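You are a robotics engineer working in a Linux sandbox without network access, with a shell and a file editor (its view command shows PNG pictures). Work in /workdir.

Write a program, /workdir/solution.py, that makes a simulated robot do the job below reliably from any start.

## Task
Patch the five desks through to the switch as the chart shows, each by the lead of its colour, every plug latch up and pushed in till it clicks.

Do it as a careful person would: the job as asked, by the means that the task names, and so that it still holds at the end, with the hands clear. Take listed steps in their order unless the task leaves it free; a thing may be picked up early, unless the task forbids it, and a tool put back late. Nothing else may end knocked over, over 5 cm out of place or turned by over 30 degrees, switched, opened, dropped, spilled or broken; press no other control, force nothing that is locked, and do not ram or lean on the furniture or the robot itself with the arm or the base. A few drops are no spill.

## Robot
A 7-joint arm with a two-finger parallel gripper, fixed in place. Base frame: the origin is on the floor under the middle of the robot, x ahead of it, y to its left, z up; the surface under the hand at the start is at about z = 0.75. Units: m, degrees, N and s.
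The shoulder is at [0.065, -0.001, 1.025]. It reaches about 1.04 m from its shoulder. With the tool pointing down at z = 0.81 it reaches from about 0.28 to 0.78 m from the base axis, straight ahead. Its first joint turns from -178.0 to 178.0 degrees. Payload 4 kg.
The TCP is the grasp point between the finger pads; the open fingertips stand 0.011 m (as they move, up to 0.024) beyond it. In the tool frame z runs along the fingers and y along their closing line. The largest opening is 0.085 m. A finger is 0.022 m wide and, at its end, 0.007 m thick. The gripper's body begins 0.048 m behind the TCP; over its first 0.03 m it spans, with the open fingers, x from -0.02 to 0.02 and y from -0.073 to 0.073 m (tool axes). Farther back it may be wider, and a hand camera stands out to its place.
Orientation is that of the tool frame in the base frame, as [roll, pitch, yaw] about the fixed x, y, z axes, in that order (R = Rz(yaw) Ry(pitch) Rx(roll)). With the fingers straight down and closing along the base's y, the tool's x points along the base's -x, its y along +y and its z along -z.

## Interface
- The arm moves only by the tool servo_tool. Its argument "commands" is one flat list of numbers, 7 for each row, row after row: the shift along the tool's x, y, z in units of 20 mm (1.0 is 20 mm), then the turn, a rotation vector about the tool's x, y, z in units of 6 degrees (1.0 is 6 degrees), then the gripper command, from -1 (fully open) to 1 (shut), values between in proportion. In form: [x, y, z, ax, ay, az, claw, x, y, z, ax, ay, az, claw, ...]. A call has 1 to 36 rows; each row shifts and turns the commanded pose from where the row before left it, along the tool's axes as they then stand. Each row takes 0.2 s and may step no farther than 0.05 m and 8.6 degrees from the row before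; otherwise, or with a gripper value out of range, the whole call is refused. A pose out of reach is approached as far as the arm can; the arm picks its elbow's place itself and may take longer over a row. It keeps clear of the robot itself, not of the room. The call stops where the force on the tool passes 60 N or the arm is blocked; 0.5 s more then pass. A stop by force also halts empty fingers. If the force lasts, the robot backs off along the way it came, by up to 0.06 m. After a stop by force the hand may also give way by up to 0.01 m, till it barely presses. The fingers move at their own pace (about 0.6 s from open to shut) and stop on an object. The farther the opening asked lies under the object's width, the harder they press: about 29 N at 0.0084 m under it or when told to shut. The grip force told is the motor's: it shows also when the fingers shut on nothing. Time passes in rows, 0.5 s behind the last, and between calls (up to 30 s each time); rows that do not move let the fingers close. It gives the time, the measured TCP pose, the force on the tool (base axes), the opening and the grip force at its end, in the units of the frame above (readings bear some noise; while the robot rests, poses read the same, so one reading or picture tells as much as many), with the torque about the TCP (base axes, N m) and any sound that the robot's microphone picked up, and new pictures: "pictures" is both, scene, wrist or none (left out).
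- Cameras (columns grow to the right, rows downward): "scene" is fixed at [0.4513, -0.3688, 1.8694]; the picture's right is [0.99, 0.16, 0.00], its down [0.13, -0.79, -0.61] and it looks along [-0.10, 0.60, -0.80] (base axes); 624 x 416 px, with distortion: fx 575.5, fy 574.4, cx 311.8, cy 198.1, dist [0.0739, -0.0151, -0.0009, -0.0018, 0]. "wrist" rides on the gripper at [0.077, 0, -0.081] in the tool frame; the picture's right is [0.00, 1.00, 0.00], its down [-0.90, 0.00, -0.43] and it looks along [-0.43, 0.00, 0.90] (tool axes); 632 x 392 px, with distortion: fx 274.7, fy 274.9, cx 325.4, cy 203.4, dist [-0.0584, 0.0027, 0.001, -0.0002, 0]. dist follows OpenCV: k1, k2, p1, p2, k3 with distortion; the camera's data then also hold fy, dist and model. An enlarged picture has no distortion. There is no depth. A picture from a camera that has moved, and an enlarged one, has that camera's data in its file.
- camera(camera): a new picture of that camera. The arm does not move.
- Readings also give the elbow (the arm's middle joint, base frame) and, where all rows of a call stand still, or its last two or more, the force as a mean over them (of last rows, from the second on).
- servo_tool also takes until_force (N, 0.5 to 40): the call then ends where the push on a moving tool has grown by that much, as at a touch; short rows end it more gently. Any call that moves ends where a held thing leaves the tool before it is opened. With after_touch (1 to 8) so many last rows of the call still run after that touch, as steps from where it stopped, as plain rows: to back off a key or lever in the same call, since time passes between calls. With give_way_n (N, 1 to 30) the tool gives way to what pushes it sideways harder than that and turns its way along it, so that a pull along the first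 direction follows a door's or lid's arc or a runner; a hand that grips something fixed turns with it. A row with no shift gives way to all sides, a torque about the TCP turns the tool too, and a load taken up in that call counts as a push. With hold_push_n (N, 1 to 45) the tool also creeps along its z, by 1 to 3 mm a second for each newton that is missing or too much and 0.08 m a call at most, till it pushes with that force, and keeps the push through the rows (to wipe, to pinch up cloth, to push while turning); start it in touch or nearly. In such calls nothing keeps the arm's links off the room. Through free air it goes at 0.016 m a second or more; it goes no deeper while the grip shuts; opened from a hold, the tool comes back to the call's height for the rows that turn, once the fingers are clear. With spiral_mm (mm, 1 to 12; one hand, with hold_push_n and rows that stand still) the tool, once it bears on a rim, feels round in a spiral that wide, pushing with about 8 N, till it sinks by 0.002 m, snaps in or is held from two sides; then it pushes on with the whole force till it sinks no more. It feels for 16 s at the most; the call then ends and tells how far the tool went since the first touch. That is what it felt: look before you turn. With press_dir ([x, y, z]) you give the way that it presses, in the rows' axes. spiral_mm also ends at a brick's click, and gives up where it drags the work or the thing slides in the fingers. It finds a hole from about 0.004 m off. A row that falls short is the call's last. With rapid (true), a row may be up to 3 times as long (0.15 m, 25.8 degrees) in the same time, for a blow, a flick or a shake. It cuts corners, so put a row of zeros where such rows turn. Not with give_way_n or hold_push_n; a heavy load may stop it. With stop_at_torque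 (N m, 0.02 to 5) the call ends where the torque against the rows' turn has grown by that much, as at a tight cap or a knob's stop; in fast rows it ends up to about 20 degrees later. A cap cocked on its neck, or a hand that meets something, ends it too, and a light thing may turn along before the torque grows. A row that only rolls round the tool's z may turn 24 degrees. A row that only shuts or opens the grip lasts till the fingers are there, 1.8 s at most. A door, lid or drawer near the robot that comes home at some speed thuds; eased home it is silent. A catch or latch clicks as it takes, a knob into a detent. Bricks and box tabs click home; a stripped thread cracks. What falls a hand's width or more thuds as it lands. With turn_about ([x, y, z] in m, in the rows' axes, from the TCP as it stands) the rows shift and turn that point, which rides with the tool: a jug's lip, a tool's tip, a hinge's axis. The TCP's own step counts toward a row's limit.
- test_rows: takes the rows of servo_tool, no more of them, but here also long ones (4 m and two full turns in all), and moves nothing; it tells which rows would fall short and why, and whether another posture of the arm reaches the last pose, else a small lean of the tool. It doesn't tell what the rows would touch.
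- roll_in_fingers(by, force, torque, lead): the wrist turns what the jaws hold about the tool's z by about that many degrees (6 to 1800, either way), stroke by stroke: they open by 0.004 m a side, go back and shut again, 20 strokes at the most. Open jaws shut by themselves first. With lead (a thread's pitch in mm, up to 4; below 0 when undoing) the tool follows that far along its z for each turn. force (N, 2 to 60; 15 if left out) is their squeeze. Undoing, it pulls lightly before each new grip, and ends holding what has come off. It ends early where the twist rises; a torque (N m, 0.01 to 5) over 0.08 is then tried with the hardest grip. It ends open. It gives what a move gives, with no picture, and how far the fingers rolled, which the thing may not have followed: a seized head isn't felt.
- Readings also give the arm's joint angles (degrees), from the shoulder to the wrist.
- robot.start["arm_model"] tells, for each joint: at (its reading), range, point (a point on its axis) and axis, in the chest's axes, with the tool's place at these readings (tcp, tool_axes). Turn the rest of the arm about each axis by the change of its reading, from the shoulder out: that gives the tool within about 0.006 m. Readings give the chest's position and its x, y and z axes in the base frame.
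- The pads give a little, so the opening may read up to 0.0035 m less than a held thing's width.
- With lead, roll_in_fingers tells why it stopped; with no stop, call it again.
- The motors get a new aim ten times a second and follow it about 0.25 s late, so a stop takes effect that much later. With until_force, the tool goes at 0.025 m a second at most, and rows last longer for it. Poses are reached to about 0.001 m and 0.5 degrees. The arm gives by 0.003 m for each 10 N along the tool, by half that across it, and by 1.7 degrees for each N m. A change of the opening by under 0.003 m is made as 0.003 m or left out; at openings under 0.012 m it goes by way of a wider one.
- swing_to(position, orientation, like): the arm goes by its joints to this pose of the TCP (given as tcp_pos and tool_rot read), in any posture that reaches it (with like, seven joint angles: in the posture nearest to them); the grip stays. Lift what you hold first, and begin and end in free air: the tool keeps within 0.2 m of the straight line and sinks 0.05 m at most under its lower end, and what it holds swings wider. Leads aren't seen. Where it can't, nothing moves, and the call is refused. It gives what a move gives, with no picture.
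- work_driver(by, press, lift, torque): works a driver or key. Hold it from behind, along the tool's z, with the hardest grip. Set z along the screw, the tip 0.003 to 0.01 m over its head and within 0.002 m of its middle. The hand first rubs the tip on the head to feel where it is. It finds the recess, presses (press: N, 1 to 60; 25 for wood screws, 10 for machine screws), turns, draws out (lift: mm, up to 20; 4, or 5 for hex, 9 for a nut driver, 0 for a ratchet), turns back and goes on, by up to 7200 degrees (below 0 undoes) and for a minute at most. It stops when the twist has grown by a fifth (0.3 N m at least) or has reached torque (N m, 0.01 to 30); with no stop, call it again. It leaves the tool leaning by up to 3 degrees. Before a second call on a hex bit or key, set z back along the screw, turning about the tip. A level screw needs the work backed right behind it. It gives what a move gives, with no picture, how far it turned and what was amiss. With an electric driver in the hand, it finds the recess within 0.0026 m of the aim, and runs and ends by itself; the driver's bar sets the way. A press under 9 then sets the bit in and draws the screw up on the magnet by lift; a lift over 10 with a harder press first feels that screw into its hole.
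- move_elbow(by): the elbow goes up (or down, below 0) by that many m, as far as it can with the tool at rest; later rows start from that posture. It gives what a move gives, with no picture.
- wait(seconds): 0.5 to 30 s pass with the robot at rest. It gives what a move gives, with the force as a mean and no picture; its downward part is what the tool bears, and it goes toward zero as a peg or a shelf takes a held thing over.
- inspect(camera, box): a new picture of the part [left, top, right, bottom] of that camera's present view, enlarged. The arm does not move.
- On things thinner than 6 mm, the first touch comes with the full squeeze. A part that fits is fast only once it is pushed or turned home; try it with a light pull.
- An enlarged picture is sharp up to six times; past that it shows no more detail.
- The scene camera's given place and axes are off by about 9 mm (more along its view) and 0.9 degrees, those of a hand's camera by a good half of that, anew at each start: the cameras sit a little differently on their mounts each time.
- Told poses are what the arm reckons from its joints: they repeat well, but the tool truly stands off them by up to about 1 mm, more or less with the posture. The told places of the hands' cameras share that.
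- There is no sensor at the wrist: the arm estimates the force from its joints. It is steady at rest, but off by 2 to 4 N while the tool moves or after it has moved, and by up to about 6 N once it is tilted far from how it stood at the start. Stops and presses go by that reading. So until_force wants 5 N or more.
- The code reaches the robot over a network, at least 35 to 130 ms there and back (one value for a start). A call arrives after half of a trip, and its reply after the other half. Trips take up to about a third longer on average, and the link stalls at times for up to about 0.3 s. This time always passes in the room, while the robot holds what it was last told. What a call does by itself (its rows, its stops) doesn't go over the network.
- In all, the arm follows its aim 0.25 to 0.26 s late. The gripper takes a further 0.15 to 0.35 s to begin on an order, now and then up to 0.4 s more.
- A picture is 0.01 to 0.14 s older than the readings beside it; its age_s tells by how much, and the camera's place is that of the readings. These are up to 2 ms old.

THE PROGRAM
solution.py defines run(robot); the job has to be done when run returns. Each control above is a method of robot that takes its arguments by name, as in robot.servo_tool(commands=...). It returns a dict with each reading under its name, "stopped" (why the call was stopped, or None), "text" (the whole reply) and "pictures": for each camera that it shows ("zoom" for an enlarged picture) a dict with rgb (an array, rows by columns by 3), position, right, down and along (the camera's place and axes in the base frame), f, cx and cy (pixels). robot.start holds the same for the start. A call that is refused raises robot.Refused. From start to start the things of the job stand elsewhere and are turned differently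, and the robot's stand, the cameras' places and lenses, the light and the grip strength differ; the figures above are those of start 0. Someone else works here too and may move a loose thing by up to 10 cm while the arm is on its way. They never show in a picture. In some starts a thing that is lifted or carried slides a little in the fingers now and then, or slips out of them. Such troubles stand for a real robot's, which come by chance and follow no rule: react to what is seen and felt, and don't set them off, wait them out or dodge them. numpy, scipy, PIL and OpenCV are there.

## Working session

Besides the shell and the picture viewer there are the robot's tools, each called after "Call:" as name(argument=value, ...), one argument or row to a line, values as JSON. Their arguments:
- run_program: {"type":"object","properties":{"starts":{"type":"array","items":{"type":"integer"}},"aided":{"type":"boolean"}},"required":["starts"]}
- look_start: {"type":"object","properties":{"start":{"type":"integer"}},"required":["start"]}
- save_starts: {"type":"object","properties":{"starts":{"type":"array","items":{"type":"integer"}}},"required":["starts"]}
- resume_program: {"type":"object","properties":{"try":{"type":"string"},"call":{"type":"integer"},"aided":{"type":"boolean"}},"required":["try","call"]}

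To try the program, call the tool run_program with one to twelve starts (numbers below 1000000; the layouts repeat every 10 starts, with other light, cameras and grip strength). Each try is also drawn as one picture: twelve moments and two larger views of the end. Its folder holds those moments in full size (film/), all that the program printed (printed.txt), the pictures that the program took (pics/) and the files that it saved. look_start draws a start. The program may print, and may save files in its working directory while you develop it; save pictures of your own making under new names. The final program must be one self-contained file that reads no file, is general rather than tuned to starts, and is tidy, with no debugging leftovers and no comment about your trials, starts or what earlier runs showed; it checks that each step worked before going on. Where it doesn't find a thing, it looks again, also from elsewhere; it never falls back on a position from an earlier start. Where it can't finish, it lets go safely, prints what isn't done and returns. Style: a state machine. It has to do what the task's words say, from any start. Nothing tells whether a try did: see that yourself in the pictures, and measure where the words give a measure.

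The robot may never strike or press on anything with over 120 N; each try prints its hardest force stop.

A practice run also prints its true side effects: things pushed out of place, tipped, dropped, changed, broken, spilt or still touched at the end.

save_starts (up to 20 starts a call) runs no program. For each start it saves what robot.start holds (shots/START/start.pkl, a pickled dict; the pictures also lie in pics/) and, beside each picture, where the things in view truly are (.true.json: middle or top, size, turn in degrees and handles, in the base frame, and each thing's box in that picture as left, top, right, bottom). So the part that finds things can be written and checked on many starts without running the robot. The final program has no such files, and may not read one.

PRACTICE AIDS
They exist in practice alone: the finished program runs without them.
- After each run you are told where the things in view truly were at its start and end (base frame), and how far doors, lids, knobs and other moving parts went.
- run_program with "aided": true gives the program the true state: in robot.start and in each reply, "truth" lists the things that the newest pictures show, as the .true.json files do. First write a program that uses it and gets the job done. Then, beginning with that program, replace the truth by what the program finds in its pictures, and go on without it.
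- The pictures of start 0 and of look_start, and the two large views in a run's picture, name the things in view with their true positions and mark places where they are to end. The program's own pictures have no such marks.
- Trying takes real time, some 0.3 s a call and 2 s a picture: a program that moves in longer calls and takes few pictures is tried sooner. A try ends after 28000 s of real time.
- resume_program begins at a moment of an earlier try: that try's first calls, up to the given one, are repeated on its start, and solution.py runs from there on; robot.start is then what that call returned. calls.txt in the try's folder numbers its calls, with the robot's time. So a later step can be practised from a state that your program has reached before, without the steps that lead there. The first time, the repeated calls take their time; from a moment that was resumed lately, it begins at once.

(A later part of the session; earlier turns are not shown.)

View /workdir/tmp/a.png

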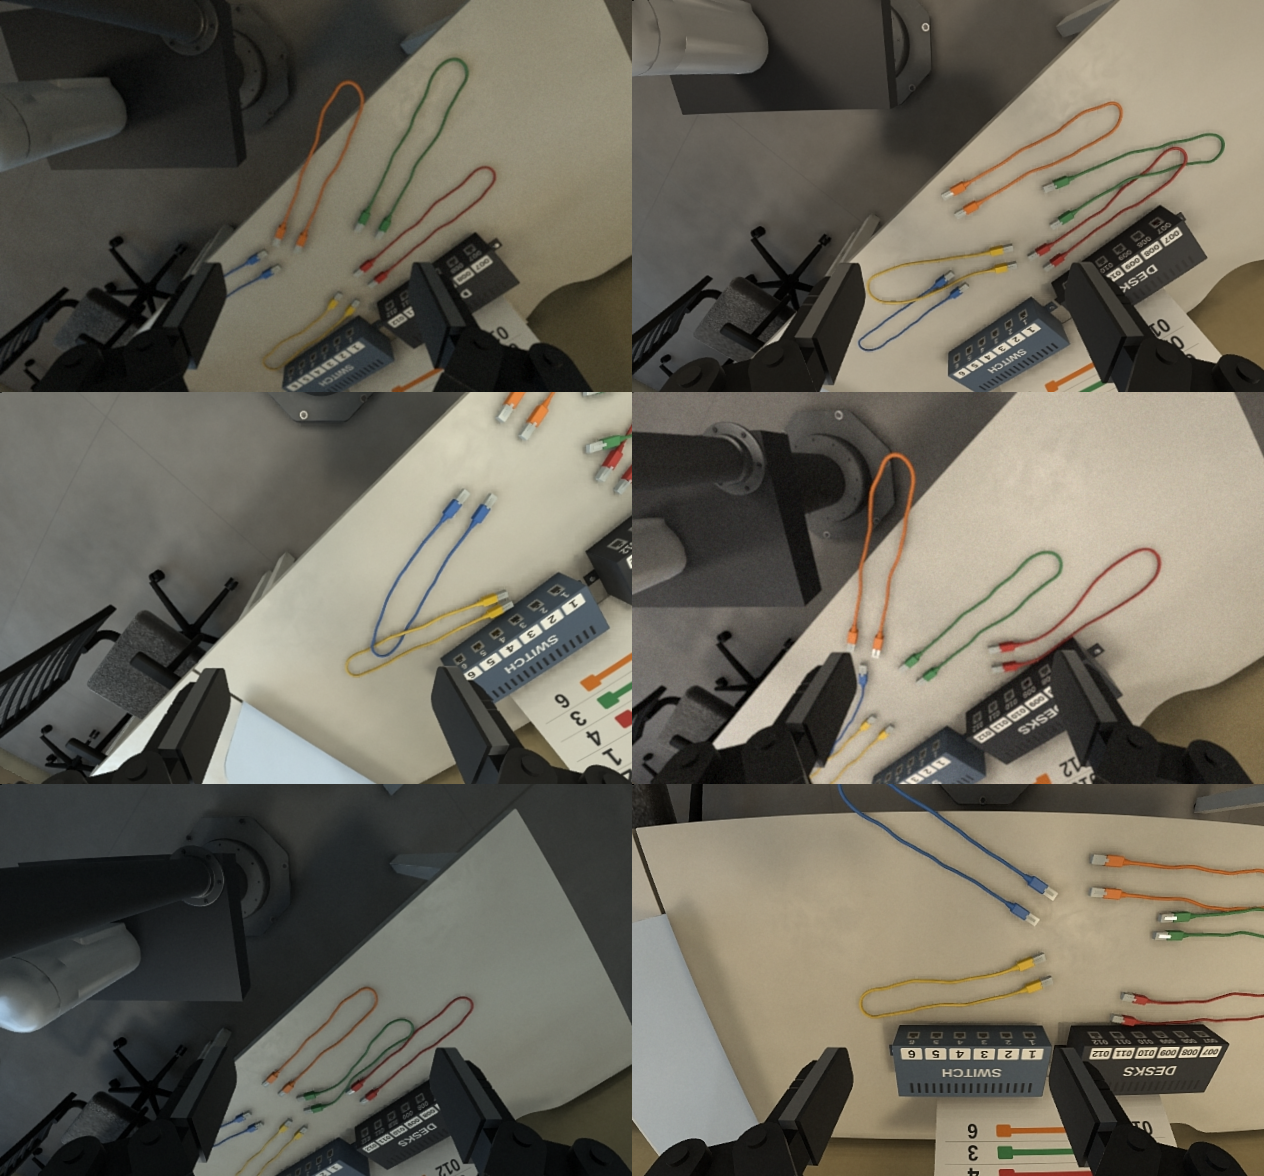

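```bash
cd /workdir; mkdir -p dev; cat > dev/base.py <<'EOF'
import math, pickle
import numpy as np
import cv2
from scipy.spatial.transform import Rotation as Rot

def rot_of(rpy): return Rot.from_euler('xyz', rpy, degrees=True).as_matrix()
def unit(v):
    v=np.asarray(v,float); return v/np.linalg.norm(v)
def tool_frame(heading, lean=0.0):
    h=np.array([math.cos(math.radians(heading)),math.sin(math.radians(heading)),0])
    z=np.array([0,0,-1.0])*math.cos(math.radians(lean))+h*math.sin(math.radians(lean))
    y=np.array([-h[1],h[0],0]); x=np.cross(y,z)
    return np.column_stack([x,y,z])
class Arm:
    def __init__(s,robot):
        s.r=robot; s.grip=-1.0; s.take(robot.start); s.n=0
    def take(s,rep):
        s.last=rep
        if 'tcp_pos' in rep:
            s.p=np.array(rep['tcp_pos'],float); s.R=rot_of(rep['tool_rot'])
        return rep
    def rows(s,p,R,step=0.04,turn=7.5):
        rv=Rot.from_matrix(s.R.T@R).as_rotvec()
        n=max(1,math.ceil(np.linalg.norm(p-s.p)/step),math.ceil(np.degrees(np.linalg.norm(rv))/turn))
        out=[];Rc=s.R.copy()
        for i in range(n):
            out+=list(Rc.T@(p-s.p)/n/0.02)+list(np.degrees(rv)/n/6)+[s.grip]
            Rc=Rc@Rot.from_rotvec(rv/n).as_matrix()
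        return [float(x) for x in out]
    def go(s,p,R=None,step=0.04,turn=7.5,**k):
        p=np.array(p,float); R=s.R if R is None else R
        rows=s.rows(p,R,step,turn)
        while rows:
            rep=s.take(s.r.servo_tool(commands=rows[:252],**k)); rows=rows[252:]
            if rep['stopped']: print('STOP',rep['stopped']); break
        print('go',np.round(p,4),'->',rep['tcp_pos'],rep['tool_rot'],rep['contact_force'],rep['finger_gap'],rep['joint angles'])
        return rep
    def gap(s,g):
        s.grip=float(np.clip(1-2*g/0.085,-1,1))
        rep=s.take(s.r.servo_tool(commands=[0,0,0,0,0,0,s.grip]))
        print('gap',g,rep['finger_gap'],rep['grip_force'],rep['tcp_pos'],rep['contact_force'])
        return rep
    def pic(s,name,cam='wrist',box=None):
        rep=s.r.camera(camera=cam) if box is None else s.r.inspect(camera=cam,box=box)
        p=rep['pictures'][cam if box is None else 'zoom']
        pickle.dump((p,s.p,s.R),open(f'{name}.pkl','wb'))
        return p
EOF
cat > dev/e1.py <<'EOF'
def run(robot):
    a=Arm(robot)
    R=tool_frame(45)
    rep=a.go([0.40,0.40,1.02],R); print(rep['text'])
    a.pic('over')
    p=a.pic('over_z1',box=[158,196,474,392]); print({k:(v if k!='rgb' else v.shape) for k,v in p.items()})
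    a.go([0.38,0.38,0.95],tool_frame(45,30))
    a.pic('chart')
    a.pic('chart_z',box=[200,60,450,260])
    # jacks
    a.go([0.36,0.50,0.86],tool_frame(45,15))
    a.pic('desk')
    a.pic('desk_z',box=[200,100,450,260])
    a.go([0.50,0.36,0.86],tool_frame(45,15))
    a.pic('sw')
    a.pic('sw_z',box=[200,100,450,260])
    a.go([0.32,0.25,0.86],tool_frame(90,0))
    a.go([0.345,0.225,0.79],tool_frame(124,0))
    a.pic('plug')
    a.pic('plug_z',box=[240,200,410,330])
    a.go([0.35,0.23,0.80],tool_frame(34,0))
    a.pic('plugs')
    a.pic('plugs_z',box=[240,160,410,290])
EOF
cat dev/base.py dev/e1.py > solution.py
```

```text
(no output)
```

Call:
run_program(
  starts=[0],
)

```text
start 0: the program ran to its end; ended at 17 s after 19 calls; force stops 0; side effects: none; picture: runs/002_start0/film.png
truly, at the start (base frame, m): yellow patch lead middle [0.587, 0.305, 0.753]; yellow plug middle [0.453, 0.385, 0.756], turned 62.0 degrees; yellow plug middle [0.472, 0.422, 0.756], turned 62.0 degrees; blue patch lead middle [0.447, 0.111, 0.753]; blue plug middle [0.34, 0.232, 0.756], turned 34.0 degrees; blue plug middle [0.375, 0.255, 0.756], turned 34.0 degrees; red patch lead middle [0.26, 0.569, 0.753]; red plug middle [0.363, 0.444, 0.756], turned -133.0 degrees; red plug middle [0.392, 0.475, 0.756], turned -133.0 degrees; green patch lead middle [0.116, 0.514, 0.753]; green plug middle [0.257, 0.434, 0.756], turned -112.0 degrees; green plug middle [0.272, 0.473, 0.756], turned -112.0 degrees; orange patch lead middle [0.147, 0.363, 0.752]; orange plug middle [0.287, 0.282, 0.756], turned -113.0 degrees; orange plug middle [0.303, 0.321, 0.756], turned -113.0 degrees
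truly, at the end (base frame, m): yellow patch lead middle [0.587, 0.305, 0.753]; yellow plug middle [0.453, 0.385, 0.756], turned 62.0 degrees; yellow plug middle [0.472, 0.422, 0.756], turned 62.0 degrees; blue patch lead middle [0.447, 0.111, 0.753]; blue plug middle [0.34, 0.232, 0.756], turned 34.0 degrees; blue plug middle [0.375, 0.255, 0.756], turned 34.0 degrees; red patch lead middle [0.26, 0.569, 0.753]; red plug middle [0.392, 0.475, 0.756], turned -133.0 degrees; green patch lead middle [0.116, 0.514, 0.753]; green plug middle [0.257, 0.434, 0.756], turned -112.0 degrees; green plug middle [0.272, 0.473, 0.756], turned -112.0 degrees; orange patch lead middle [0.147, 0.363, 0.752]; orange plug middle [0.287, 0.282, 0.756], turned -113.0 degrees; orange plug middle [0.303, 0.321, 0.756], turned -113.0 degrees
go [0.4  0.4  1.02] -> [0.4003, 0.3995, 1.0194] [179.9, -0.3, -135.0] [-0.6, 2.5, 0.6] 0.0851 [49.6, 31.1, 0.5, 69.2, -0.4, 80.0, 175.8]
time_s: 2.3
tcp_pos: [0.4003, 0.3995, 1.0194]
tool_rot: [179.9, -0.3, -135.0]
contact_force: [-0.6, 2.5, 0.6]
torque: [-0.31, -0.09, 0.17]
finger_gap: 0.0851
grip_force: 0.0
joint angles: [49.6, 31.1, 0.5, 69.2, -0.4, 80.0, 175.8]
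elbow: [0.205, 0.1619, 1.385]
joints allow a turn about the tool's z of: [360.0, 0.0]
chest position: [-0.0, 0.0002, 1.0248]
chest axes: [[1.0, -0.0001, 0.0], [0.0001, 1.0, 0.0], [0.0, 0.0, 1.0]]
{'position': array([0.3453, 0.3455, 1.1027]), 'right': array([-0.7076,  0.7066,  0.0021]), 'down': array([0.6399, 0.6394, 0.4263]), 'along': array([ 0.2998,  0.303 , -0.9045]), 'f': 519.7, 'cx': 335.3, 'cy': 14.3, 'age_s': 0.047, 'rgb': (389, 632, 3)}
go [0.38 0.38 0.95] -> [0.3806, 0.3811, 0.9508] [-179.8, 30.5, -134.6] [-0.5, -0.8, -0.1] 0.0851 [41.4, 16.0, -13.0, 117.0, 24.5, 18.6, 151.0]
go [0.36 0.5  0.86] -> [0.3609, 0.4994, 0.8607] [180.0, 15.0, -135.3] [0.5, 1.4, 0.4] 0.0851 [51.6, 39.4, -15.4, 90.0, 22.9, 39.3, 146.1]
go [0.5  0.36 0.86] -> [0.4986, 0.3605, 0.8579] [179.9, 15.0, -135.1] [-0.3, 0.5, 2.3] 0.0851 [19.7, 40.6, -30.1, 93.5, 29.9, 38.1, 162.1]
go [0.32 0.25 0.86] -> [0.32, 0.2491, 0.8607] [-179.9, 0.0, -89.9] [0.6, -0.4, 0.2] 0.0851 [-3.6, 49.4, -77.6, 116.7, 55.7, 64.1, 169.8]
go [0.345 0.225 0.79 ] -> [0.3384, 0.2315, 0.8083] [179.6, 0.1, -64.6] [0.8, 2.1, 1.4] 0.0851 [1.0, 98.8, -116.9, 119.2, 84.0, 117.5, 175.8]
go [0.35 0.23 0.8 ] -> [0.3494, 0.2298, 0.7997] [-179.9, 0.4, -146.0] [1.5, 1.8, 0.7] 0.0851 [-6.1, 83.5, -98.7, 118.7, 80.5, 94.5, 100.5]
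```

```bash
cd /workdir; ls runs/002_start0 runs/002_start0/pics; cat runs/002_start0/calls.txt | cut -c1-200; cat > dev/mont.py <<'EOF'
import sys,pickle,cv2,numpy as np
def load(f):
    if f.endswith('.pkl'):
        return pickle.load(open(f,'rb'))[0]['rgb'][:,:,::-1]
    return cv2.imread(f)
def mont(fs,cols=2,w=632,h=392,out='/workdir/tmp/a.png',label=True):
    ims=[]
    for f in fs:
        i=load(f) if isinstance(f,str) else f
        s=min(w/i.shape[1],h/i.shape[0]); i=cv2.resize(i,None,fx=s,fy=s,interpolation=cv2.INTER_AREA if s<1 else cv2.INTER_CUBIC)
        c=np.zeros((h,w,3),np.uint8); c[:i.shape[0],:i.shape[1]]=i[:h,:w]
        if label and isinstance(f,str): cv2.putText(c,f.split('/')[-1],(3,12),0,0.45,(0,255,255),1)
        ims.append(c)
    while len(ims)%cols: ims.append(np.zeros((h,w,3),np.uint8))
    cv2.imwrite(out,np.vstack([np.hstack(ims[i:i+cols]) for i in range(0,len(ims),cols)]))
if __name__=='__main__':
    mont(sys.argv[1:])
EOF
cd runs/002_start0; python3 ../../dev/mont.py over.pkl over_z1.pkl chart.pkl chart_z.pkl desk.pkl desk_z.pkl; cp ../../tmp/a.png ../../tmp/b.png;  python3 ../../dev/mont.py sw.pkl sw_z.pkl plug.pkl plug_z.pkl plugs.pkl plugs_z.pkl
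```

```text
runs/002_start0:
calls.txt
chart.pkl
chart_z.pkl
desk.pkl
desk_z.pkl
film
film.png
over.pkl
over_z1.pkl
pics
plug.pkl
plug_z.pkl
plugs.pkl
plugs_z.pkl
printed.txt
solution.py
sw.pkl
sw_z.pkl

runs/002_start0/pics:
000_scene.json
000_scene.png
000_wrist.json
000_wrist.png
002_wrist.json
002_wrist.png
003_zoom.json
003_zoom.png
005_wrist.json
005_wrist.png
006_zoom.json
006_zoom.png
009_wrist.json
009_wrist.png
010_zoom.json
010_zoom.png
012_wrist.json
012_wrist.png
013_zoom.json
013_zoom.png
017_wrist.json
017_wrist.png
018_zoom.json
018_zoom.png
020_wrist.json
020_wrist.png
022_zoom.json
022_zoom.png
1 2.3 s servo_tool
2 2.4 s camera
3 2.5 s inspect
4 4.2 s servo_tool
5 4.3 s camera
6 4.5 s inspect
7 6.6 s servo_tool
8 6.7 s camera
9 6.8 s inspect
10 9.4 s servo_tool
11 9.7 s camera
12 9.8 s inspect
13 11.9 s servo_tool
14 13.8 s servo_tool
15 13.9 s camera
16 14.0 s inspect
17 16.8 s servo_tool
18 16.9 s camera
19 17.1 s inspect
```

View /workdir/tmp/b.png

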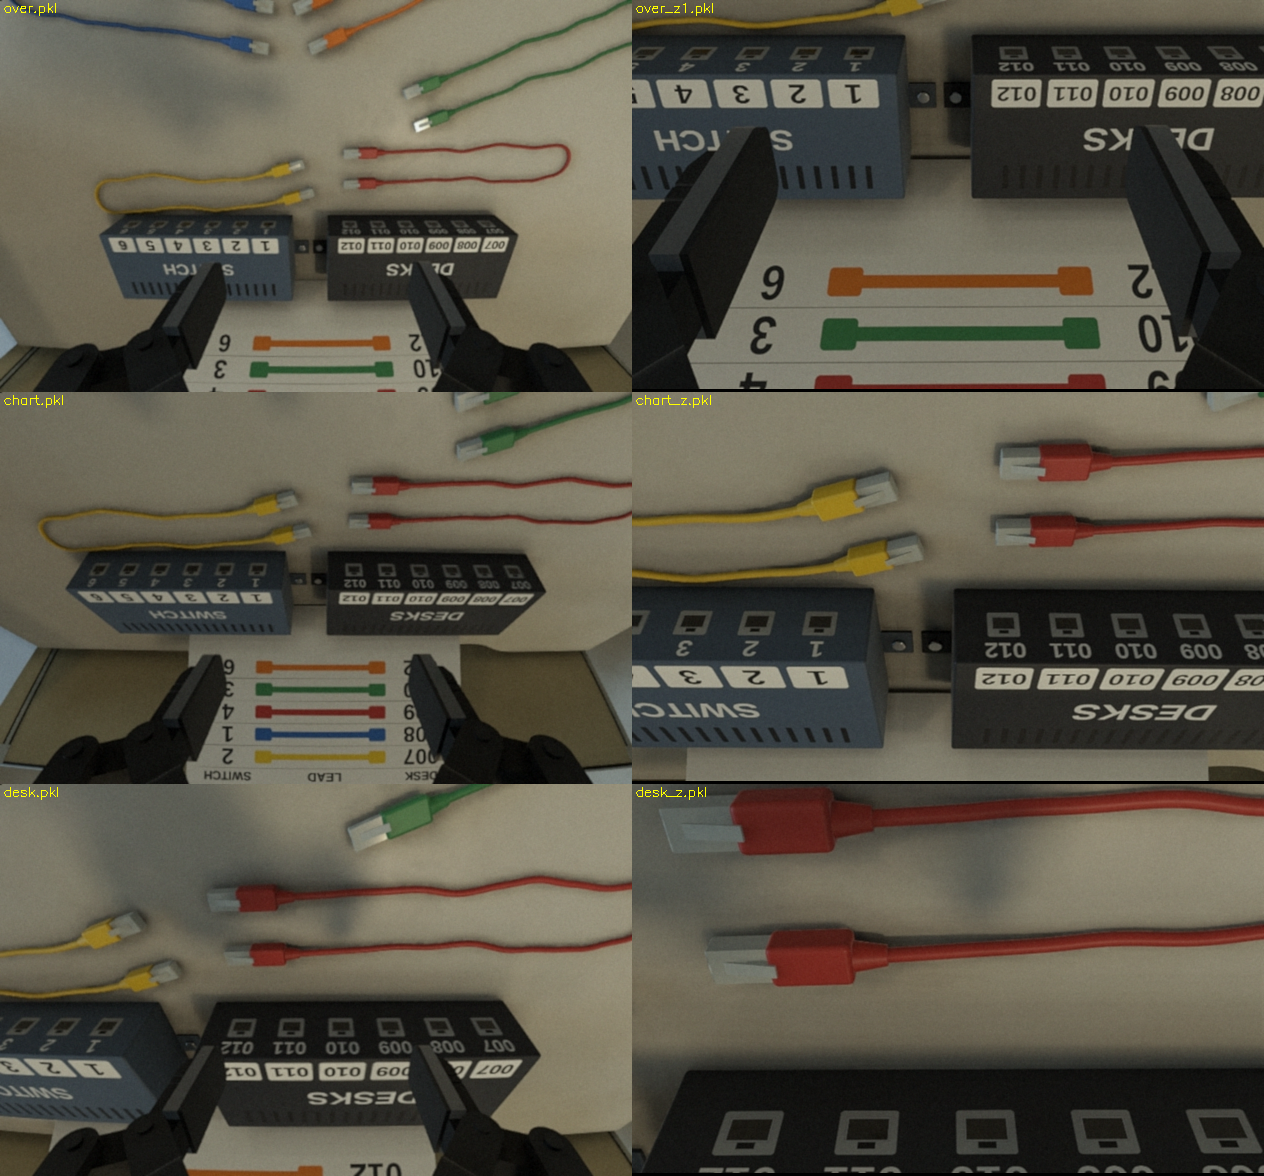

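View /workdir/tmp/a.png

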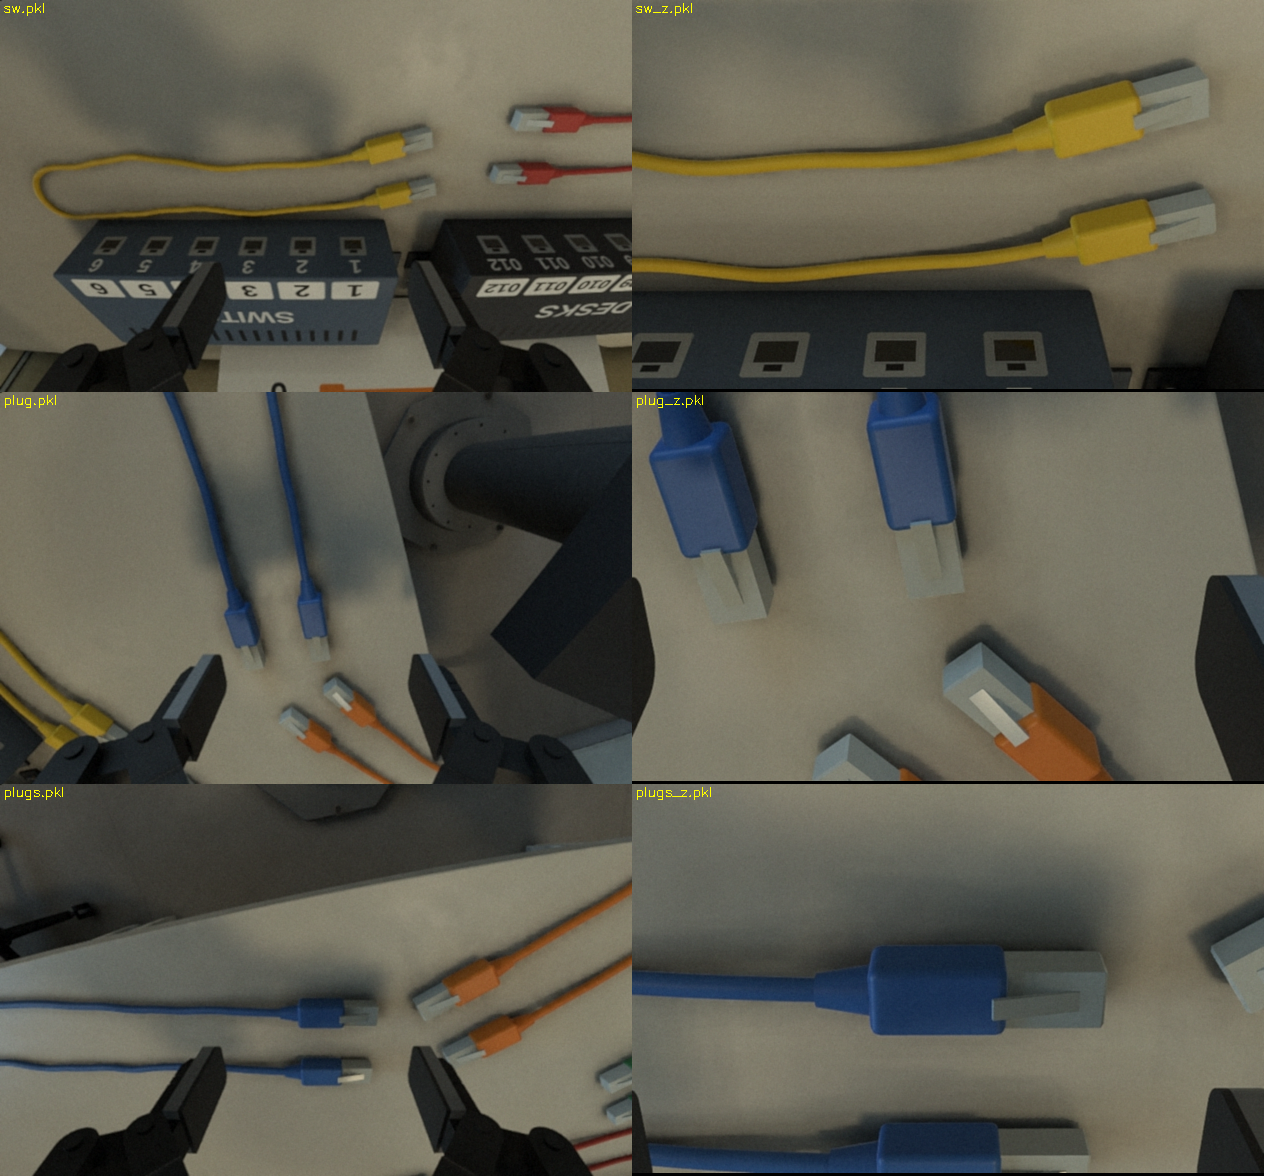

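```bash
cd /workdir; cat >> dev/base.py <<'EOF'
def project(c,X):
    X=np.atleast_2d(X)-np.array(c['position'])
    x=X@np.array(c['right']);y=X@np.array(c['down']);z=X@np.array(c['along'])
    x=x/z;y=y/z
    if 'dist' in c:
        k1,k2,p1,p2,k3=c['dist'];r2=x*x+y*y;g=1+k1*r2+k2*r2*r2
        x,y=x*g+2*p1*x*y+p2*(r2+2*x*x),y*g+p1*(r2+2*y*y)+2*p2*x*y
    return np.column_stack([c['f']*x+c['cx'],c.get('fy',c['f'])*y+c['cy']])
def wristcam(a):
    c=dict(a.r.start['pictures']['wrist']); R0=rot_of(a.r.start['tool_rot']);p0=np.array(a.r.start['tcp_pos'])
    M=a.R@R0.T
    c['position']=a.p+M@(np.array(c['position'])-p0)
    for k in('right','down','along'): c[k]=M@np.array(c[k])
    return c
def zoom_at(a,name,X,z):
    u,v=project(wristcam(a),np.array(X))[0]
    w,h=632/z,392/z
    l=int(np.clip(u-w/2,0,632-w));t=int(np.clip(v-h/2,0,392-h))
    return a.pic(name,box=[l,t,int(l+w),int(t+h)])
EOF
cat > dev/e2.py <<'EOF'
def run(robot):
    a=Arm(robot)
    D=[0.365,0.575,0.78];S=[0.555,0.385,0.78]
    views=[([0.38,0.40,0.95],45,25),([0.34,0.46,0.90],0,20),([0.33,0.5,0.88],-20,0),([0.45,0.40,0.92],70,10),([0.36,0.42,0.86],40,40),([0.46,0.48,0.95],30,0)]
    for i,(p,h,l) in enumerate(views):
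        a.go(p,tool_frame(h,l))
        a.pic(f'v{i}')
        zoom_at(a,f'v{i}d',D,2.2)
        zoom_at(a,f'v{i}s',S,2.2)
    a.go([0.36,0.50,0.86],tool_frame(45,0))
    a.go([0.36,0.52,0.80],tool_frame(45,30))
    a.pic('j')
    zoom_at(a,'jz',[0.385,0.55,0.772],5)
    a.go([0.36,0.50,0.86],tool_frame(45,0))
    a.go([0.45,0.45,1.0],tool_frame(45,0))
    a.go([0.42,0.43,1.0],tool_frame(45,50))
    a.pic('c')
    zoom_at(a,'cz',[0.615,0.625,0.883],1.6)
EOF
cat dev/base.py dev/e2.py > solution.py
```

```text
(no output)
```

Call:
run_program(
  starts=[0],
)

```text
start 0: the program ran to its end; ended at 27 s after 33 calls; force stops 0; side effects: none; picture: runs/003_start0/film.png
truly, at the start (base frame, m): yellow patch lead middle [0.587, 0.305, 0.753]; yellow plug middle [0.453, 0.385, 0.756], turned 62.0 degrees; yellow plug middle [0.472, 0.422, 0.756], turned 62.0 degrees; blue patch lead middle [0.447, 0.111, 0.753]; blue plug middle [0.34, 0.232, 0.756], turned 34.0 degrees; blue plug middle [0.375, 0.255, 0.756], turned 34.0 degrees; red patch lead middle [0.26, 0.569, 0.753]; red plug middle [0.363, 0.444, 0.756], turned -133.0 degrees; red plug middle [0.392, 0.475, 0.756], turned -133.0 degrees; green patch lead middle [0.116, 0.514, 0.753]; green plug middle [0.257, 0.434, 0.756], turned -112.0 degrees; green plug middle [0.272, 0.473, 0.756], turned -112.0 degrees; orange patch lead middle [0.147, 0.363, 0.752]; orange plug middle [0.287, 0.282, 0.756], turned -113.0 degrees; orange plug middle [0.303, 0.321, 0.756], turned -113.0 degrees
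truly, at the end (base frame, m): yellow patch lead middle [0.587, 0.305, 0.753]; yellow plug middle [0.453, 0.385, 0.756], turned 62.0 degrees; yellow plug middle [0.472, 0.422, 0.756], turned 62.0 degrees; blue patch lead middle [0.447, 0.111, 0.753]; blue plug middle [0.34, 0.232, 0.756], turned 34.0 degrees; blue plug middle [0.375, 0.255, 0.756], turned 34.0 degrees; red patch lead middle [0.26, 0.569, 0.753]; red plug middle [0.363, 0.444, 0.756], turned -133.0 degrees; red plug middle [0.392, 0.475, 0.756], turned -133.0 degrees; green patch lead middle [0.116, 0.514, 0.753]; green plug middle [0.257, 0.434, 0.756], turned -112.0 degrees; green plug middle [0.272, 0.473, 0.756], turned -112.0 degrees; orange patch lead middle [0.147, 0.363, 0.752]; orange plug middle [0.287, 0.282, 0.756], turned -113.0 degrees; orange plug middle [0.303, 0.321, 0.756], turned -113.0 degrees; patch chart middle [0.615, 0.625, 0.883], turned -45.0 degrees
go [0.38 0.4  0.95] -> [0.3806, 0.3999, 0.9503] [179.9, 25.0, -134.9] [-1.1, 1.7, 0.6] 0.0851 [52.8, 18.7, -0.4, 109.1, 7.5, 27.7, 166.0]
go [0.34 0.46 0.9 ] -> [0.3404, 0.4605, 0.8994] [-179.7, 20.0, 179.7] [2.8, 0.7, 0.9] 0.0851 [82.9, 35.3, 21.8, 91.5, 8.2, 47.4, 108.8]
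go [0.33 0.5  0.88] -> [0.3294, 0.5001, 0.8804] [179.9, 0.1, 160.4] [-0.6, 0.9, 1.4] 0.0851 [69.1, 43.3, 14.1, 74.3, -10.6, 63.6, 106.4]
go [0.45 0.4  0.92] -> [0.4506, 0.3991, 0.9193] [-179.9, 10.3, -110.4] [-1.3, -0.6, 1.0] 0.0851 [12.7, 46.1, -56.8, 84.0, 40.4, 61.1, 175.1]
go [0.36 0.42 0.86] -> [0.3595, 0.4197, 0.8621] [179.7, 39.8, -140.1] [-0.7, 0.2, 1.6] 0.0851 [98.2, 37.2, 49.7, 129.3, 40.3, -19.1, 112.3]
go [0.46 0.48 0.95] -> [0.459, 0.4806, 0.9486] [-179.9, 0.0, -150.0] [1.8, 1.2, 0.0] 0.0851 [39.7, 51.1, -28.8, 49.6, 22.3, 83.6, 148.6]
go [0.36 0.5  0.86] -> [0.3597, 0.4998, 0.8603] [-179.9, 0.2, -135.0] [1.1, 0.0, 2.1] 0.0851 [43.8, 50.4, -31.6, 70.7, 26.5, 65.8, 148.4]
go [0.36 0.52 0.8 ] -> [0.3602, 0.5199, 0.8005] [179.9, 29.6, -134.8] [0.8, -0.1, 0.5] 0.0851 [65.3, 42.6, 0.9, 104.8, 63.9, 9.9, 99.1]
go [0.36 0.5  0.86] -> [0.359, 0.4995, 0.86] [180.0, 0.0, -135.0] [-1.9, 2.2, 2.1] 0.0851 [41.3, 51.9, -37.3, 70.5, 31.1, 67.4, 145.5]
go [0.45 0.45 1.  ] -> [0.45, 0.4491, 1.0001] [180.0, 0.1, -135.0] [-1.2, 1.2, 0.8] 0.0851 [33.7, 47.1, -39.9, 52.1, 28.1, 88.5, 160.8]
go [0.42 0.43 1.  ] -> [0.4201, 0.4302, 1.0001] [-179.9, 50.1, -135.3] [0.1, -0.8, 0.2] 0.0851 [19.7, 21.4, -43.6, 120.7, 111.1, 23.7, 68.1]
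```

```bash
cd /workdir/runs/003_start0; python3 ../../dev/mont.py v0d.pkl v4s.pkl j.pkl jz.pkl c.pkl cz.pkl
```

```text
(no output)
```

View /workdir/tmp/a.png

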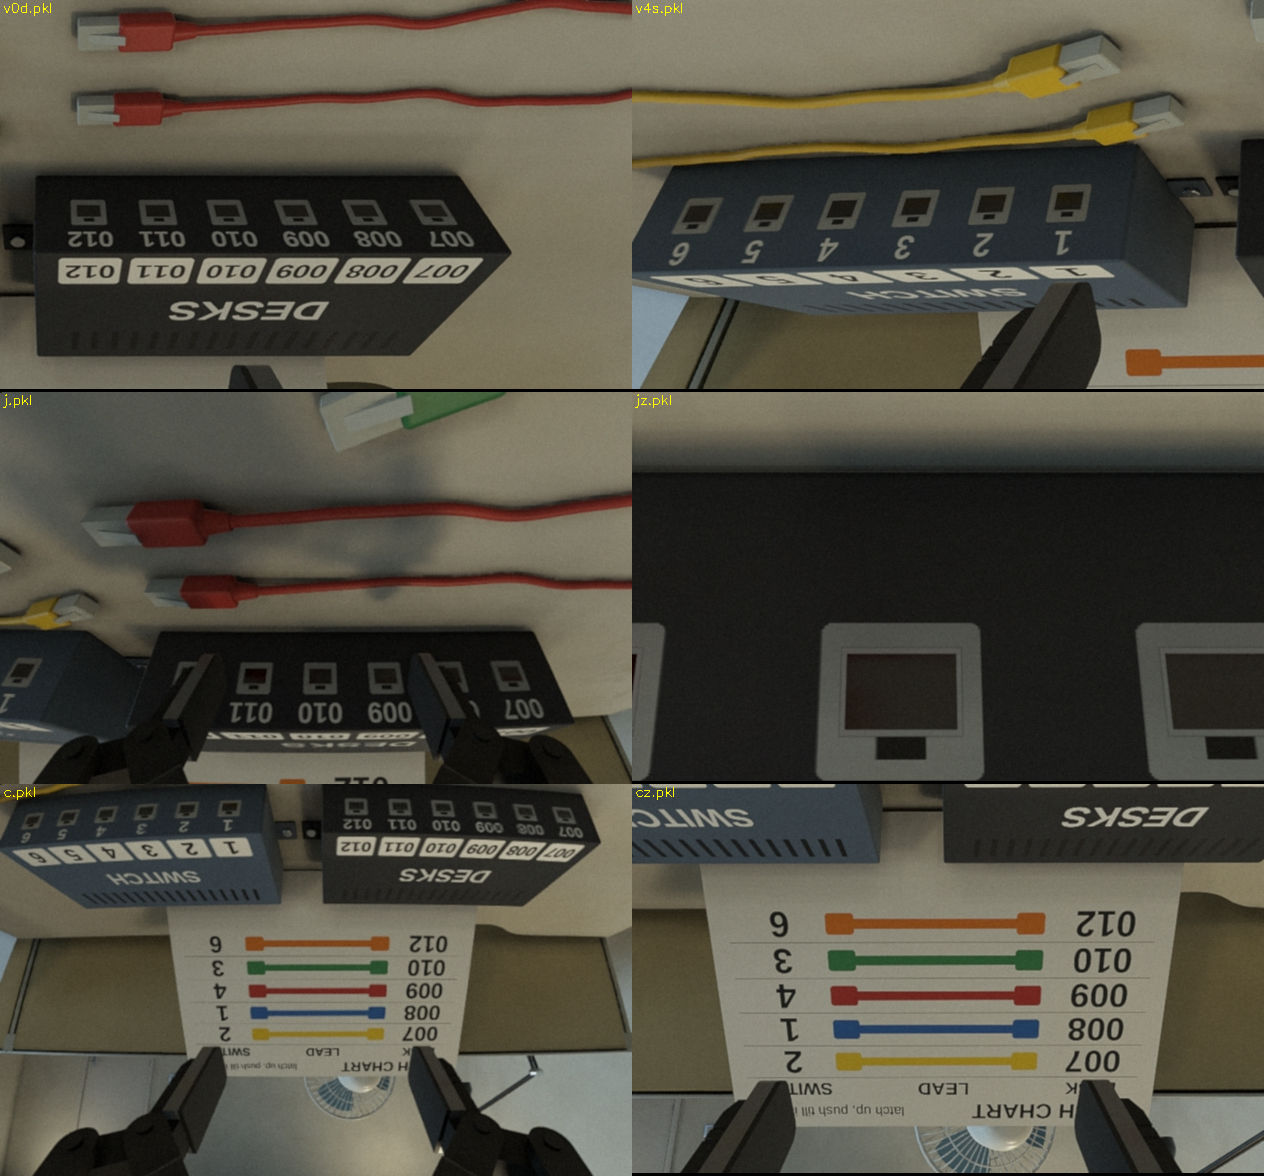

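```bash
cd /workdir; cat > dev/q.py <<'EOF'
import sys; sys.path.insert(0,'/workdir/dev')
from base import *
from scipy import ndimage as ndi
def refine_quad(g,q,reach=2.5):
    lines=[]
    for i in range(4):
        a,b=q[i],q[(i+1)%4]; L=np.linalg.norm(b-a); d=(b-a)/L; n=np.array([d[1],-d[0]])
        if n@(a-q.mean(0))<0:n=-n
        t=np.linspace(0.18,0.82,15); s=np.arange(-reach,reach+.01,0.25)
        P=a+t[:,None,None]*(b-a)+s[None,:,None]*n
        v=ndi.map_coordinates(g,[P[...,1],P[...,0]],order=1,mode='nearest')
        dv=-np.diff(v,axis=1); dv=np.clip(dv-0.3*dv.max(1,keepdims=True),0,None)**2+1e-9
        o=(dv*(s[:-1]+.125)).sum(1)/dv.sum(1)
        k=np.polyfit(t,o,1)
        lines.append(np.cross(np.append(a+k[1]*n,1),np.append(b+(k[0]+k[1])*n,1)))
    out=np.array([np.cross(lines[i-1],lines[i]) for i in range(4)])
    return out[:,:2]/out[:,2:]
def quads(rgb,amin=60):
    g=cv2.GaussianBlur(rgb.astype(np.float32).mean(2),(0,0),0.7)
    out=[]
    for th in np.geomspace(28,200,14):
        cs,h=cv2.findContours((g>th).astype(np.uint8),cv2.RETR_CCOMP,cv2.CHAIN_APPROX_NONE)
        for c,hh in zip(cs,h[0] if h is not None else []):
            if hh[3]>=0: continue
            A=cv2.contourArea(c)
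            if A<amin or A>40000: continue
            hull=cv2.convexHull(c)
            if A<0.85*cv2.contourArea(hull) or len(hull)<4: continue
            q=cv2.approxPolyN(hull,4).reshape(-1,2).astype(float)
            if len(q)!=4 or cv2.contourArea(hull)<0.9*cv2.contourArea(q.astype(np.float32)): continue
            if q.min()<3 or q[:,0].max()>g.shape[1]-4 or q[:,1].max()>g.shape[0]-4: continue
            if any(np.linalg.norm(o.mean(0)-q.mean(0))<4 for o in out): continue
            q=refine_quad(g,refine_quad(g,q))
            out.append(q)
    return out
def centre(q):
    h=np.column_stack([q,np.ones(4)]);p=np.cross(np.cross(h[0],h[2]),np.cross(h[1],h[3]));return p[:2]/p[2]
def ray(c,uv):
    uv=np.atleast_2d(uv)
    return np.array(c['along'])+np.outer((uv[:,0]-c['cx'])/c['f'],c['right'])+np.outer((uv[:,1]-c['cy'])/c['f'],c['down'])
if __name__=='__main__':
    from mont import mont
    ims=[]
    for i in range(6):
      for b in 'ds':
        c,p,R=pickle.load(open(f'/workdir/runs/003_start0/v{i}{b}.pkl','rb'))
        im=c['rgb'][:,:,::-1].copy()
        for q in quads(c['rgb']):
            cv2.polylines(im,[(q*16).astype(np.int32)],True,(0,0,255),1,cv2.LINE_AA,4)
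        ims.append(im)
    mont(ims,3,480,300)
    for s in range(20):
        d=pickle.load(open(f'/workdir/shots/{s}/start.pkl','rb'));c=d['pictures']['wrist'];R=rot_of(d['tool_rot'])
        print(s,np.round(R.T@(c['position']-d['tcp_pos']),4),np.round(R.T@c['along'],3),np.round(R.T@c['right'],3),c['f'],c['cx'],c['cy'],c['dist'])
EOF
python3 dev/q.py
```

```text
0 [ 0.0778  0.0005 -0.0819] [-0.43   0.001  0.903] [ 0.001  1.    -0.   ] 274.7 325.4 203.4 [-0.0584  0.0027  0.001  -0.0002  0.    ]
1 [ 0.0779  0.0005 -0.0818] [-0.431  0.001  0.902] [ 0.001  1.    -0.   ] 274.7 325.4 203.4 [-0.0584  0.0027  0.001  -0.0002  0.    ]
2 [ 0.078   0.0002 -0.082 ] [-0.431  0.     0.902] [0.001 1.    0.   ] 274.7 325.4 203.4 [-0.0584  0.0027  0.001  -0.0002  0.    ]
3 [ 0.0778  0.0004 -0.082 ] [-0.431 -0.     0.902] [0. 1. 0.] 274.7 325.4 203.4 [-0.0584  0.0027  0.001  -0.0002  0.    ]
4 [ 0.0779  0.0006 -0.0822] [-0.432 -0.     0.902] [0.001 1.    0.   ] 274.7 325.4 203.4 [-0.0584  0.0027  0.001  -0.0002  0.    ]
5 [ 0.0779  0.0004 -0.0819] [-0.43  -0.002  0.903] [-0.001  1.     0.001] 274.7 325.4 203.4 [-0.0584  0.0027  0.001  -0.0002  0.    ]
6 [ 0.078   0.0004 -0.0818] [-0.432 -0.001  0.902] [-0.     1.     0.001] 274.7 325.4 203.4 [-0.0584  0.0027  0.001  -0.0002  0.    ]
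7 [ 0.0777  0.0006 -0.082 ] [-0.43  -0.001  0.903] [0.001 1.    0.002] 274.7 325.4 203.4 [-0.0584  0.0027  0.001  -0.0002  0.    ]
8 [ 0.0777  0.0008 -0.0823] [-0.43  -0.001  0.903] [-0.     1.     0.001] 274.7 325.4 203.4 [-0.0584  0.0027  0.001  -0.0002  0.    ]
9 [ 0.0781  0.0007 -0.0823] [-0.429 -0.     0.903] [0.001 1.    0.001] 274.7 325.4 203.4 [-0.0584  0.0027  0.001  -0.0002  0.    ]
10 [ 0.0777  0.0003 -0.0822] [-0.43  -0.001  0.903] [-0.002  1.     0.001] 274.7 325.4 203.4 [-0.0584  0.0027  0.001  -0.0002  0.    ]
11 [ 0.0779  0.0004 -0.0822] [-0.432  0.001  0.902] [ 0.001  1.    -0.001] 274.7 325.4 203.4 [-0.0584  0.0027  0.001  -0.0002  0.    ]
12 [ 0.0781  0.0004 -0.0822] [-0.43   0.001  0.903] [-0.001  1.    -0.001] 274.7 325.4 203.4 [-0.0584  0.0027  0.001  -0.0002  0.    ]
13 [ 0.0779  0.0003 -0.0823] [-0.43   0.001  0.903] [-0.001  1.    -0.001] 274.7 325.4 203.4 [-0.0584  0.0027  0.001  -0.0002  0.    ]
14 [ 0.0779  0.0004 -0.082 ] [-0.429  0.001  0.904] [ 0.001  1.    -0.001] 274.7 325.4 203.4 [-0.0584  0.0027  0.001  -0.0002  0.    ]
15 [ 0.0776  0.0006 -0.0823] [-0.429  0.     0.903] [ 0.001  1.    -0.   ] 274.7 325.4 203.4 [-0.0584  0.0027  0.001  -0.0002  0.    ]
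16 [ 0.079   0.0005 -0.0817] [-0.432 -0.     0.902] [-0.001  1.    -0.   ] 274.7 325.4 203.4 [-0.0584  0.0027  0.001  -0.0002  0.    ]
17 [ 0.0778  0.0005 -0.0822] [-0.429  0.001  0.903] [ 0.001  1.    -0.001] 274.7 325.4 203.4 [-0.0584  0.0027  0.001  -0.0002  0.    ]
18 [ 0.0778  0.0006 -0.0822] [-0.428  0.001  0.904] [-0.     1.    -0.001] 274.7 325.4 203.4 [-0.0584  0.0027  0.001  -0.0002  0.    ]
19 [ 0.0778  0.0007 -0.0825] [-0.43   0.     0.903] [ 0.  1. -0.] 274.7 325.4 203.4 [-0.0584  0.0027  0.001  -0.0002  0.    ]
```

View /workdir/tmp/a.png

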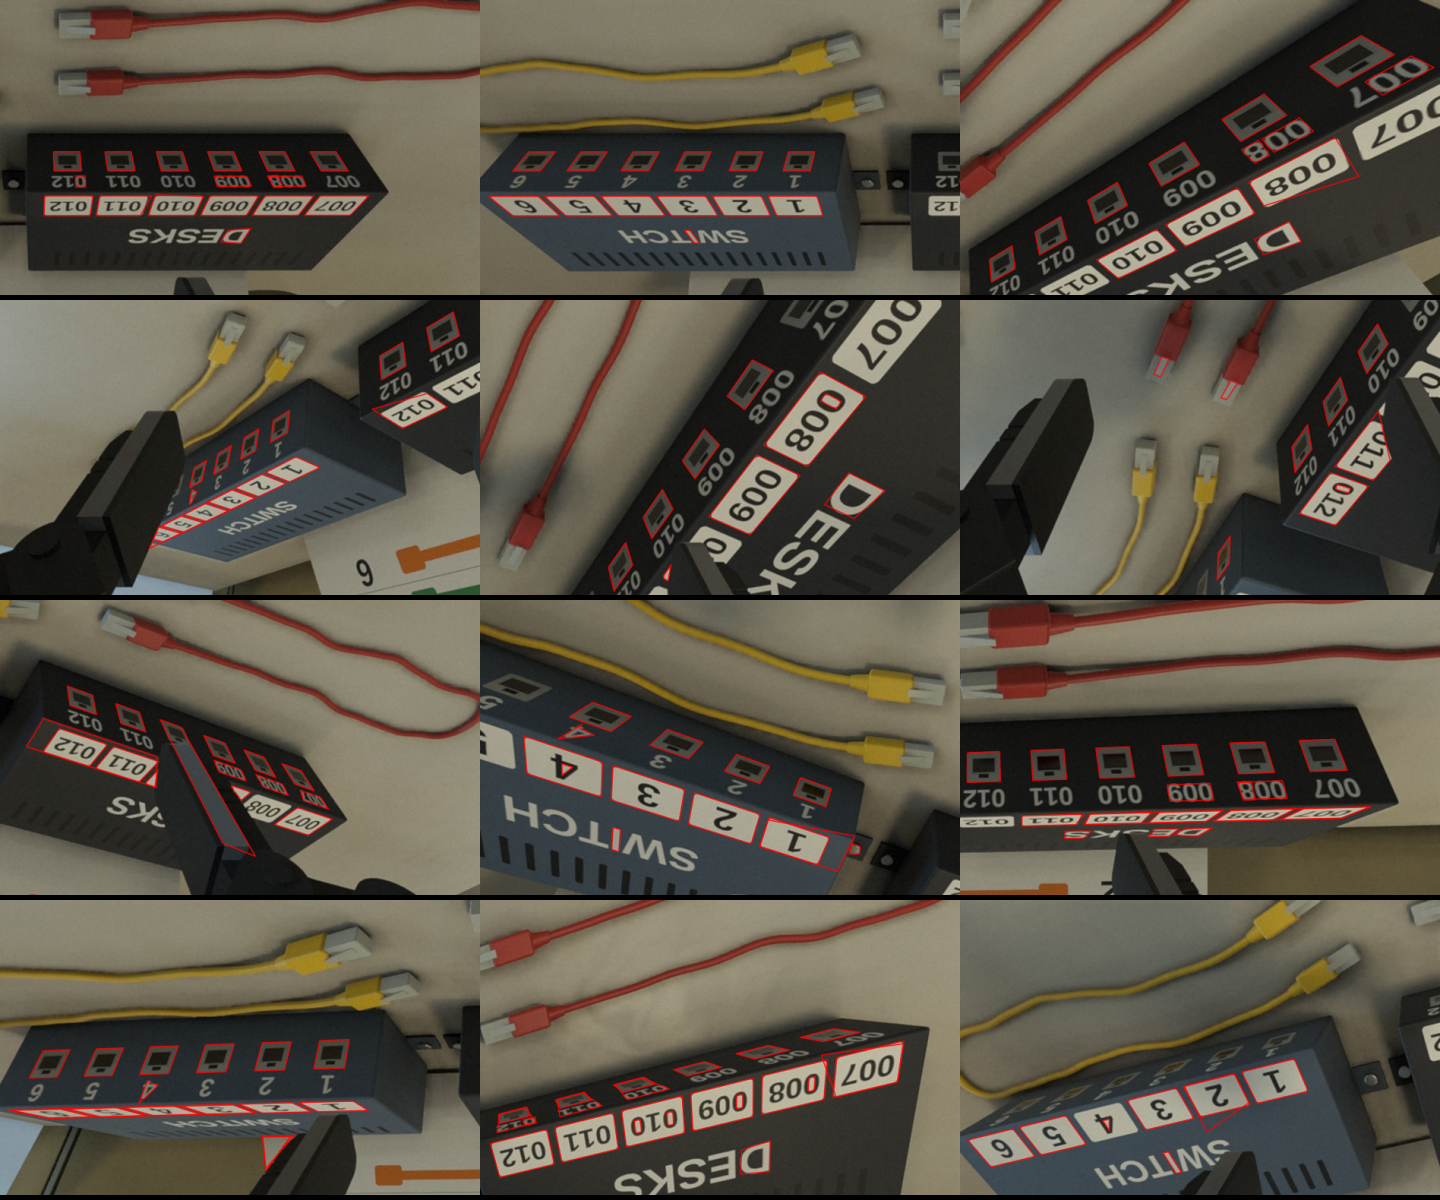

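```bash
cd /workdir; cat > dev/ba0.py <<'EOF'
from q import *
from scipy.optimize import least_squares
V=[]
for n in [f'v{i}{b}' for i in range(6) for b in 'ds']+['jz','j']:
    c,p,R=pickle.load(open(f'/workdir/runs/003_start0/{n}.pkl','rb'))
    if 'dist' in c: continue
    V.append((n,c,quads(c['rgb'],200)))
def fix(c,m):
    A=np.column_stack([c['right'],c['down'],c['along']]);B=A@Rot.from_rotvec(m[3:]).as_matrix()
    d=dict(c);d['position']=c['position']+A@m[:3];d['right'],d['down'],d['along']=B.T;return d
# triangulate a few by hand-free voting
for zz in (0.80,0.81,0.82):
  for n,c,qs in V[:2]+V[10:12]:
    P=[]
    for q in qs:
        r=ray(c,q);X=c['position']+r*((zz-c['position'][2])/r[:,2:]);
        s=np.linalg.norm(X-np.roll(X,1,0),axis=1)
        if 0.026<s.max()<0.04 and s.min()>0.012:P.append(X.mean(0)[:2])
    P=np.array(P);P=P[np.argsort(P[:,0])];print(zz,n,np.round(P,4).tolist())
EOF
cd dev; python3 ba0.py
```

```text
0.8 v0d [[0.3165, 0.6064], [0.3294, 0.6624], [0.3577, 0.6341], [0.3859, 0.6059], [0.4141, 0.5774], [0.4425, 0.5493], [0.4711, 0.5208]]
0.8 v0s [[0.5535, 0.4385], [0.5821, 0.4099], [0.6081, 0.3147], [0.6106, 0.3814], [0.6328, 0.29], [0.6392, 0.3528], [0.6679, 0.3242], [0.6965, 0.2956]]
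0.8 v5d [[0.3259, 0.6462], [0.3533, 0.6188], [0.3807, 0.5914], [0.4082, 0.564], [0.4359, 0.5364], [0.4635, 0.5089]]
0.8 v5s [[0.5438, 0.4287], [0.5717, 0.4009], [0.5736, 0.4025], [0.5996, 0.373], [0.6276, 0.345], [0.6558, 0.317], [0.6839, 0.2889]]
0.81 v0d [[0.3282, 0.6448], [0.355, 0.618], [0.3818, 0.5912], [0.4085, 0.5642], [0.4354, 0.5376], [0.4625, 0.5106]]
0.81 v0s [[0.5406, 0.4326], [0.5677, 0.4055], [0.5923, 0.3152], [0.5947, 0.3785], [0.6157, 0.2918], [0.6218, 0.3514], [0.649, 0.3243], [0.6761, 0.2971]]
0.81 v5d [[0.3287, 0.6374], [0.3549, 0.6112], [0.3812, 0.585], [0.4075, 0.5587], [0.4339, 0.5324], [0.4603, 0.506]]
0.81 v5s [[0.5372, 0.4293], [0.5639, 0.4026], [0.5657, 0.4042], [0.5906, 0.376], [0.6174, 0.3492], [0.6443, 0.3224], [0.6712, 0.2955]]
0.82 v0d [[0.3269, 0.6272], [0.3523, 0.6018], [0.3776, 0.5765], [0.4028, 0.551], [0.4282, 0.5259], [0.4538, 0.5004]]
0.82 v0s [[0.5276, 0.4267], [0.5532, 0.4011], [0.5788, 0.3755], [0.5986, 0.2937], [0.6043, 0.35], [0.63, 0.3243], [0.6557, 0.2987]]
0.82 v5d [[0.3315, 0.6286], [0.3322, 0.6272], [0.3565, 0.6035], [0.3816, 0.5785], [0.4067, 0.5535], [0.432, 0.5283], [0.4572, 0.5031]]
0.82 v5s [[0.5306, 0.4299], [0.5561, 0.4044], [0.5578, 0.4059], [0.5816, 0.379], [0.6071, 0.3535], [0.6328, 0.3278], [0.6585, 0.3022]]
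```

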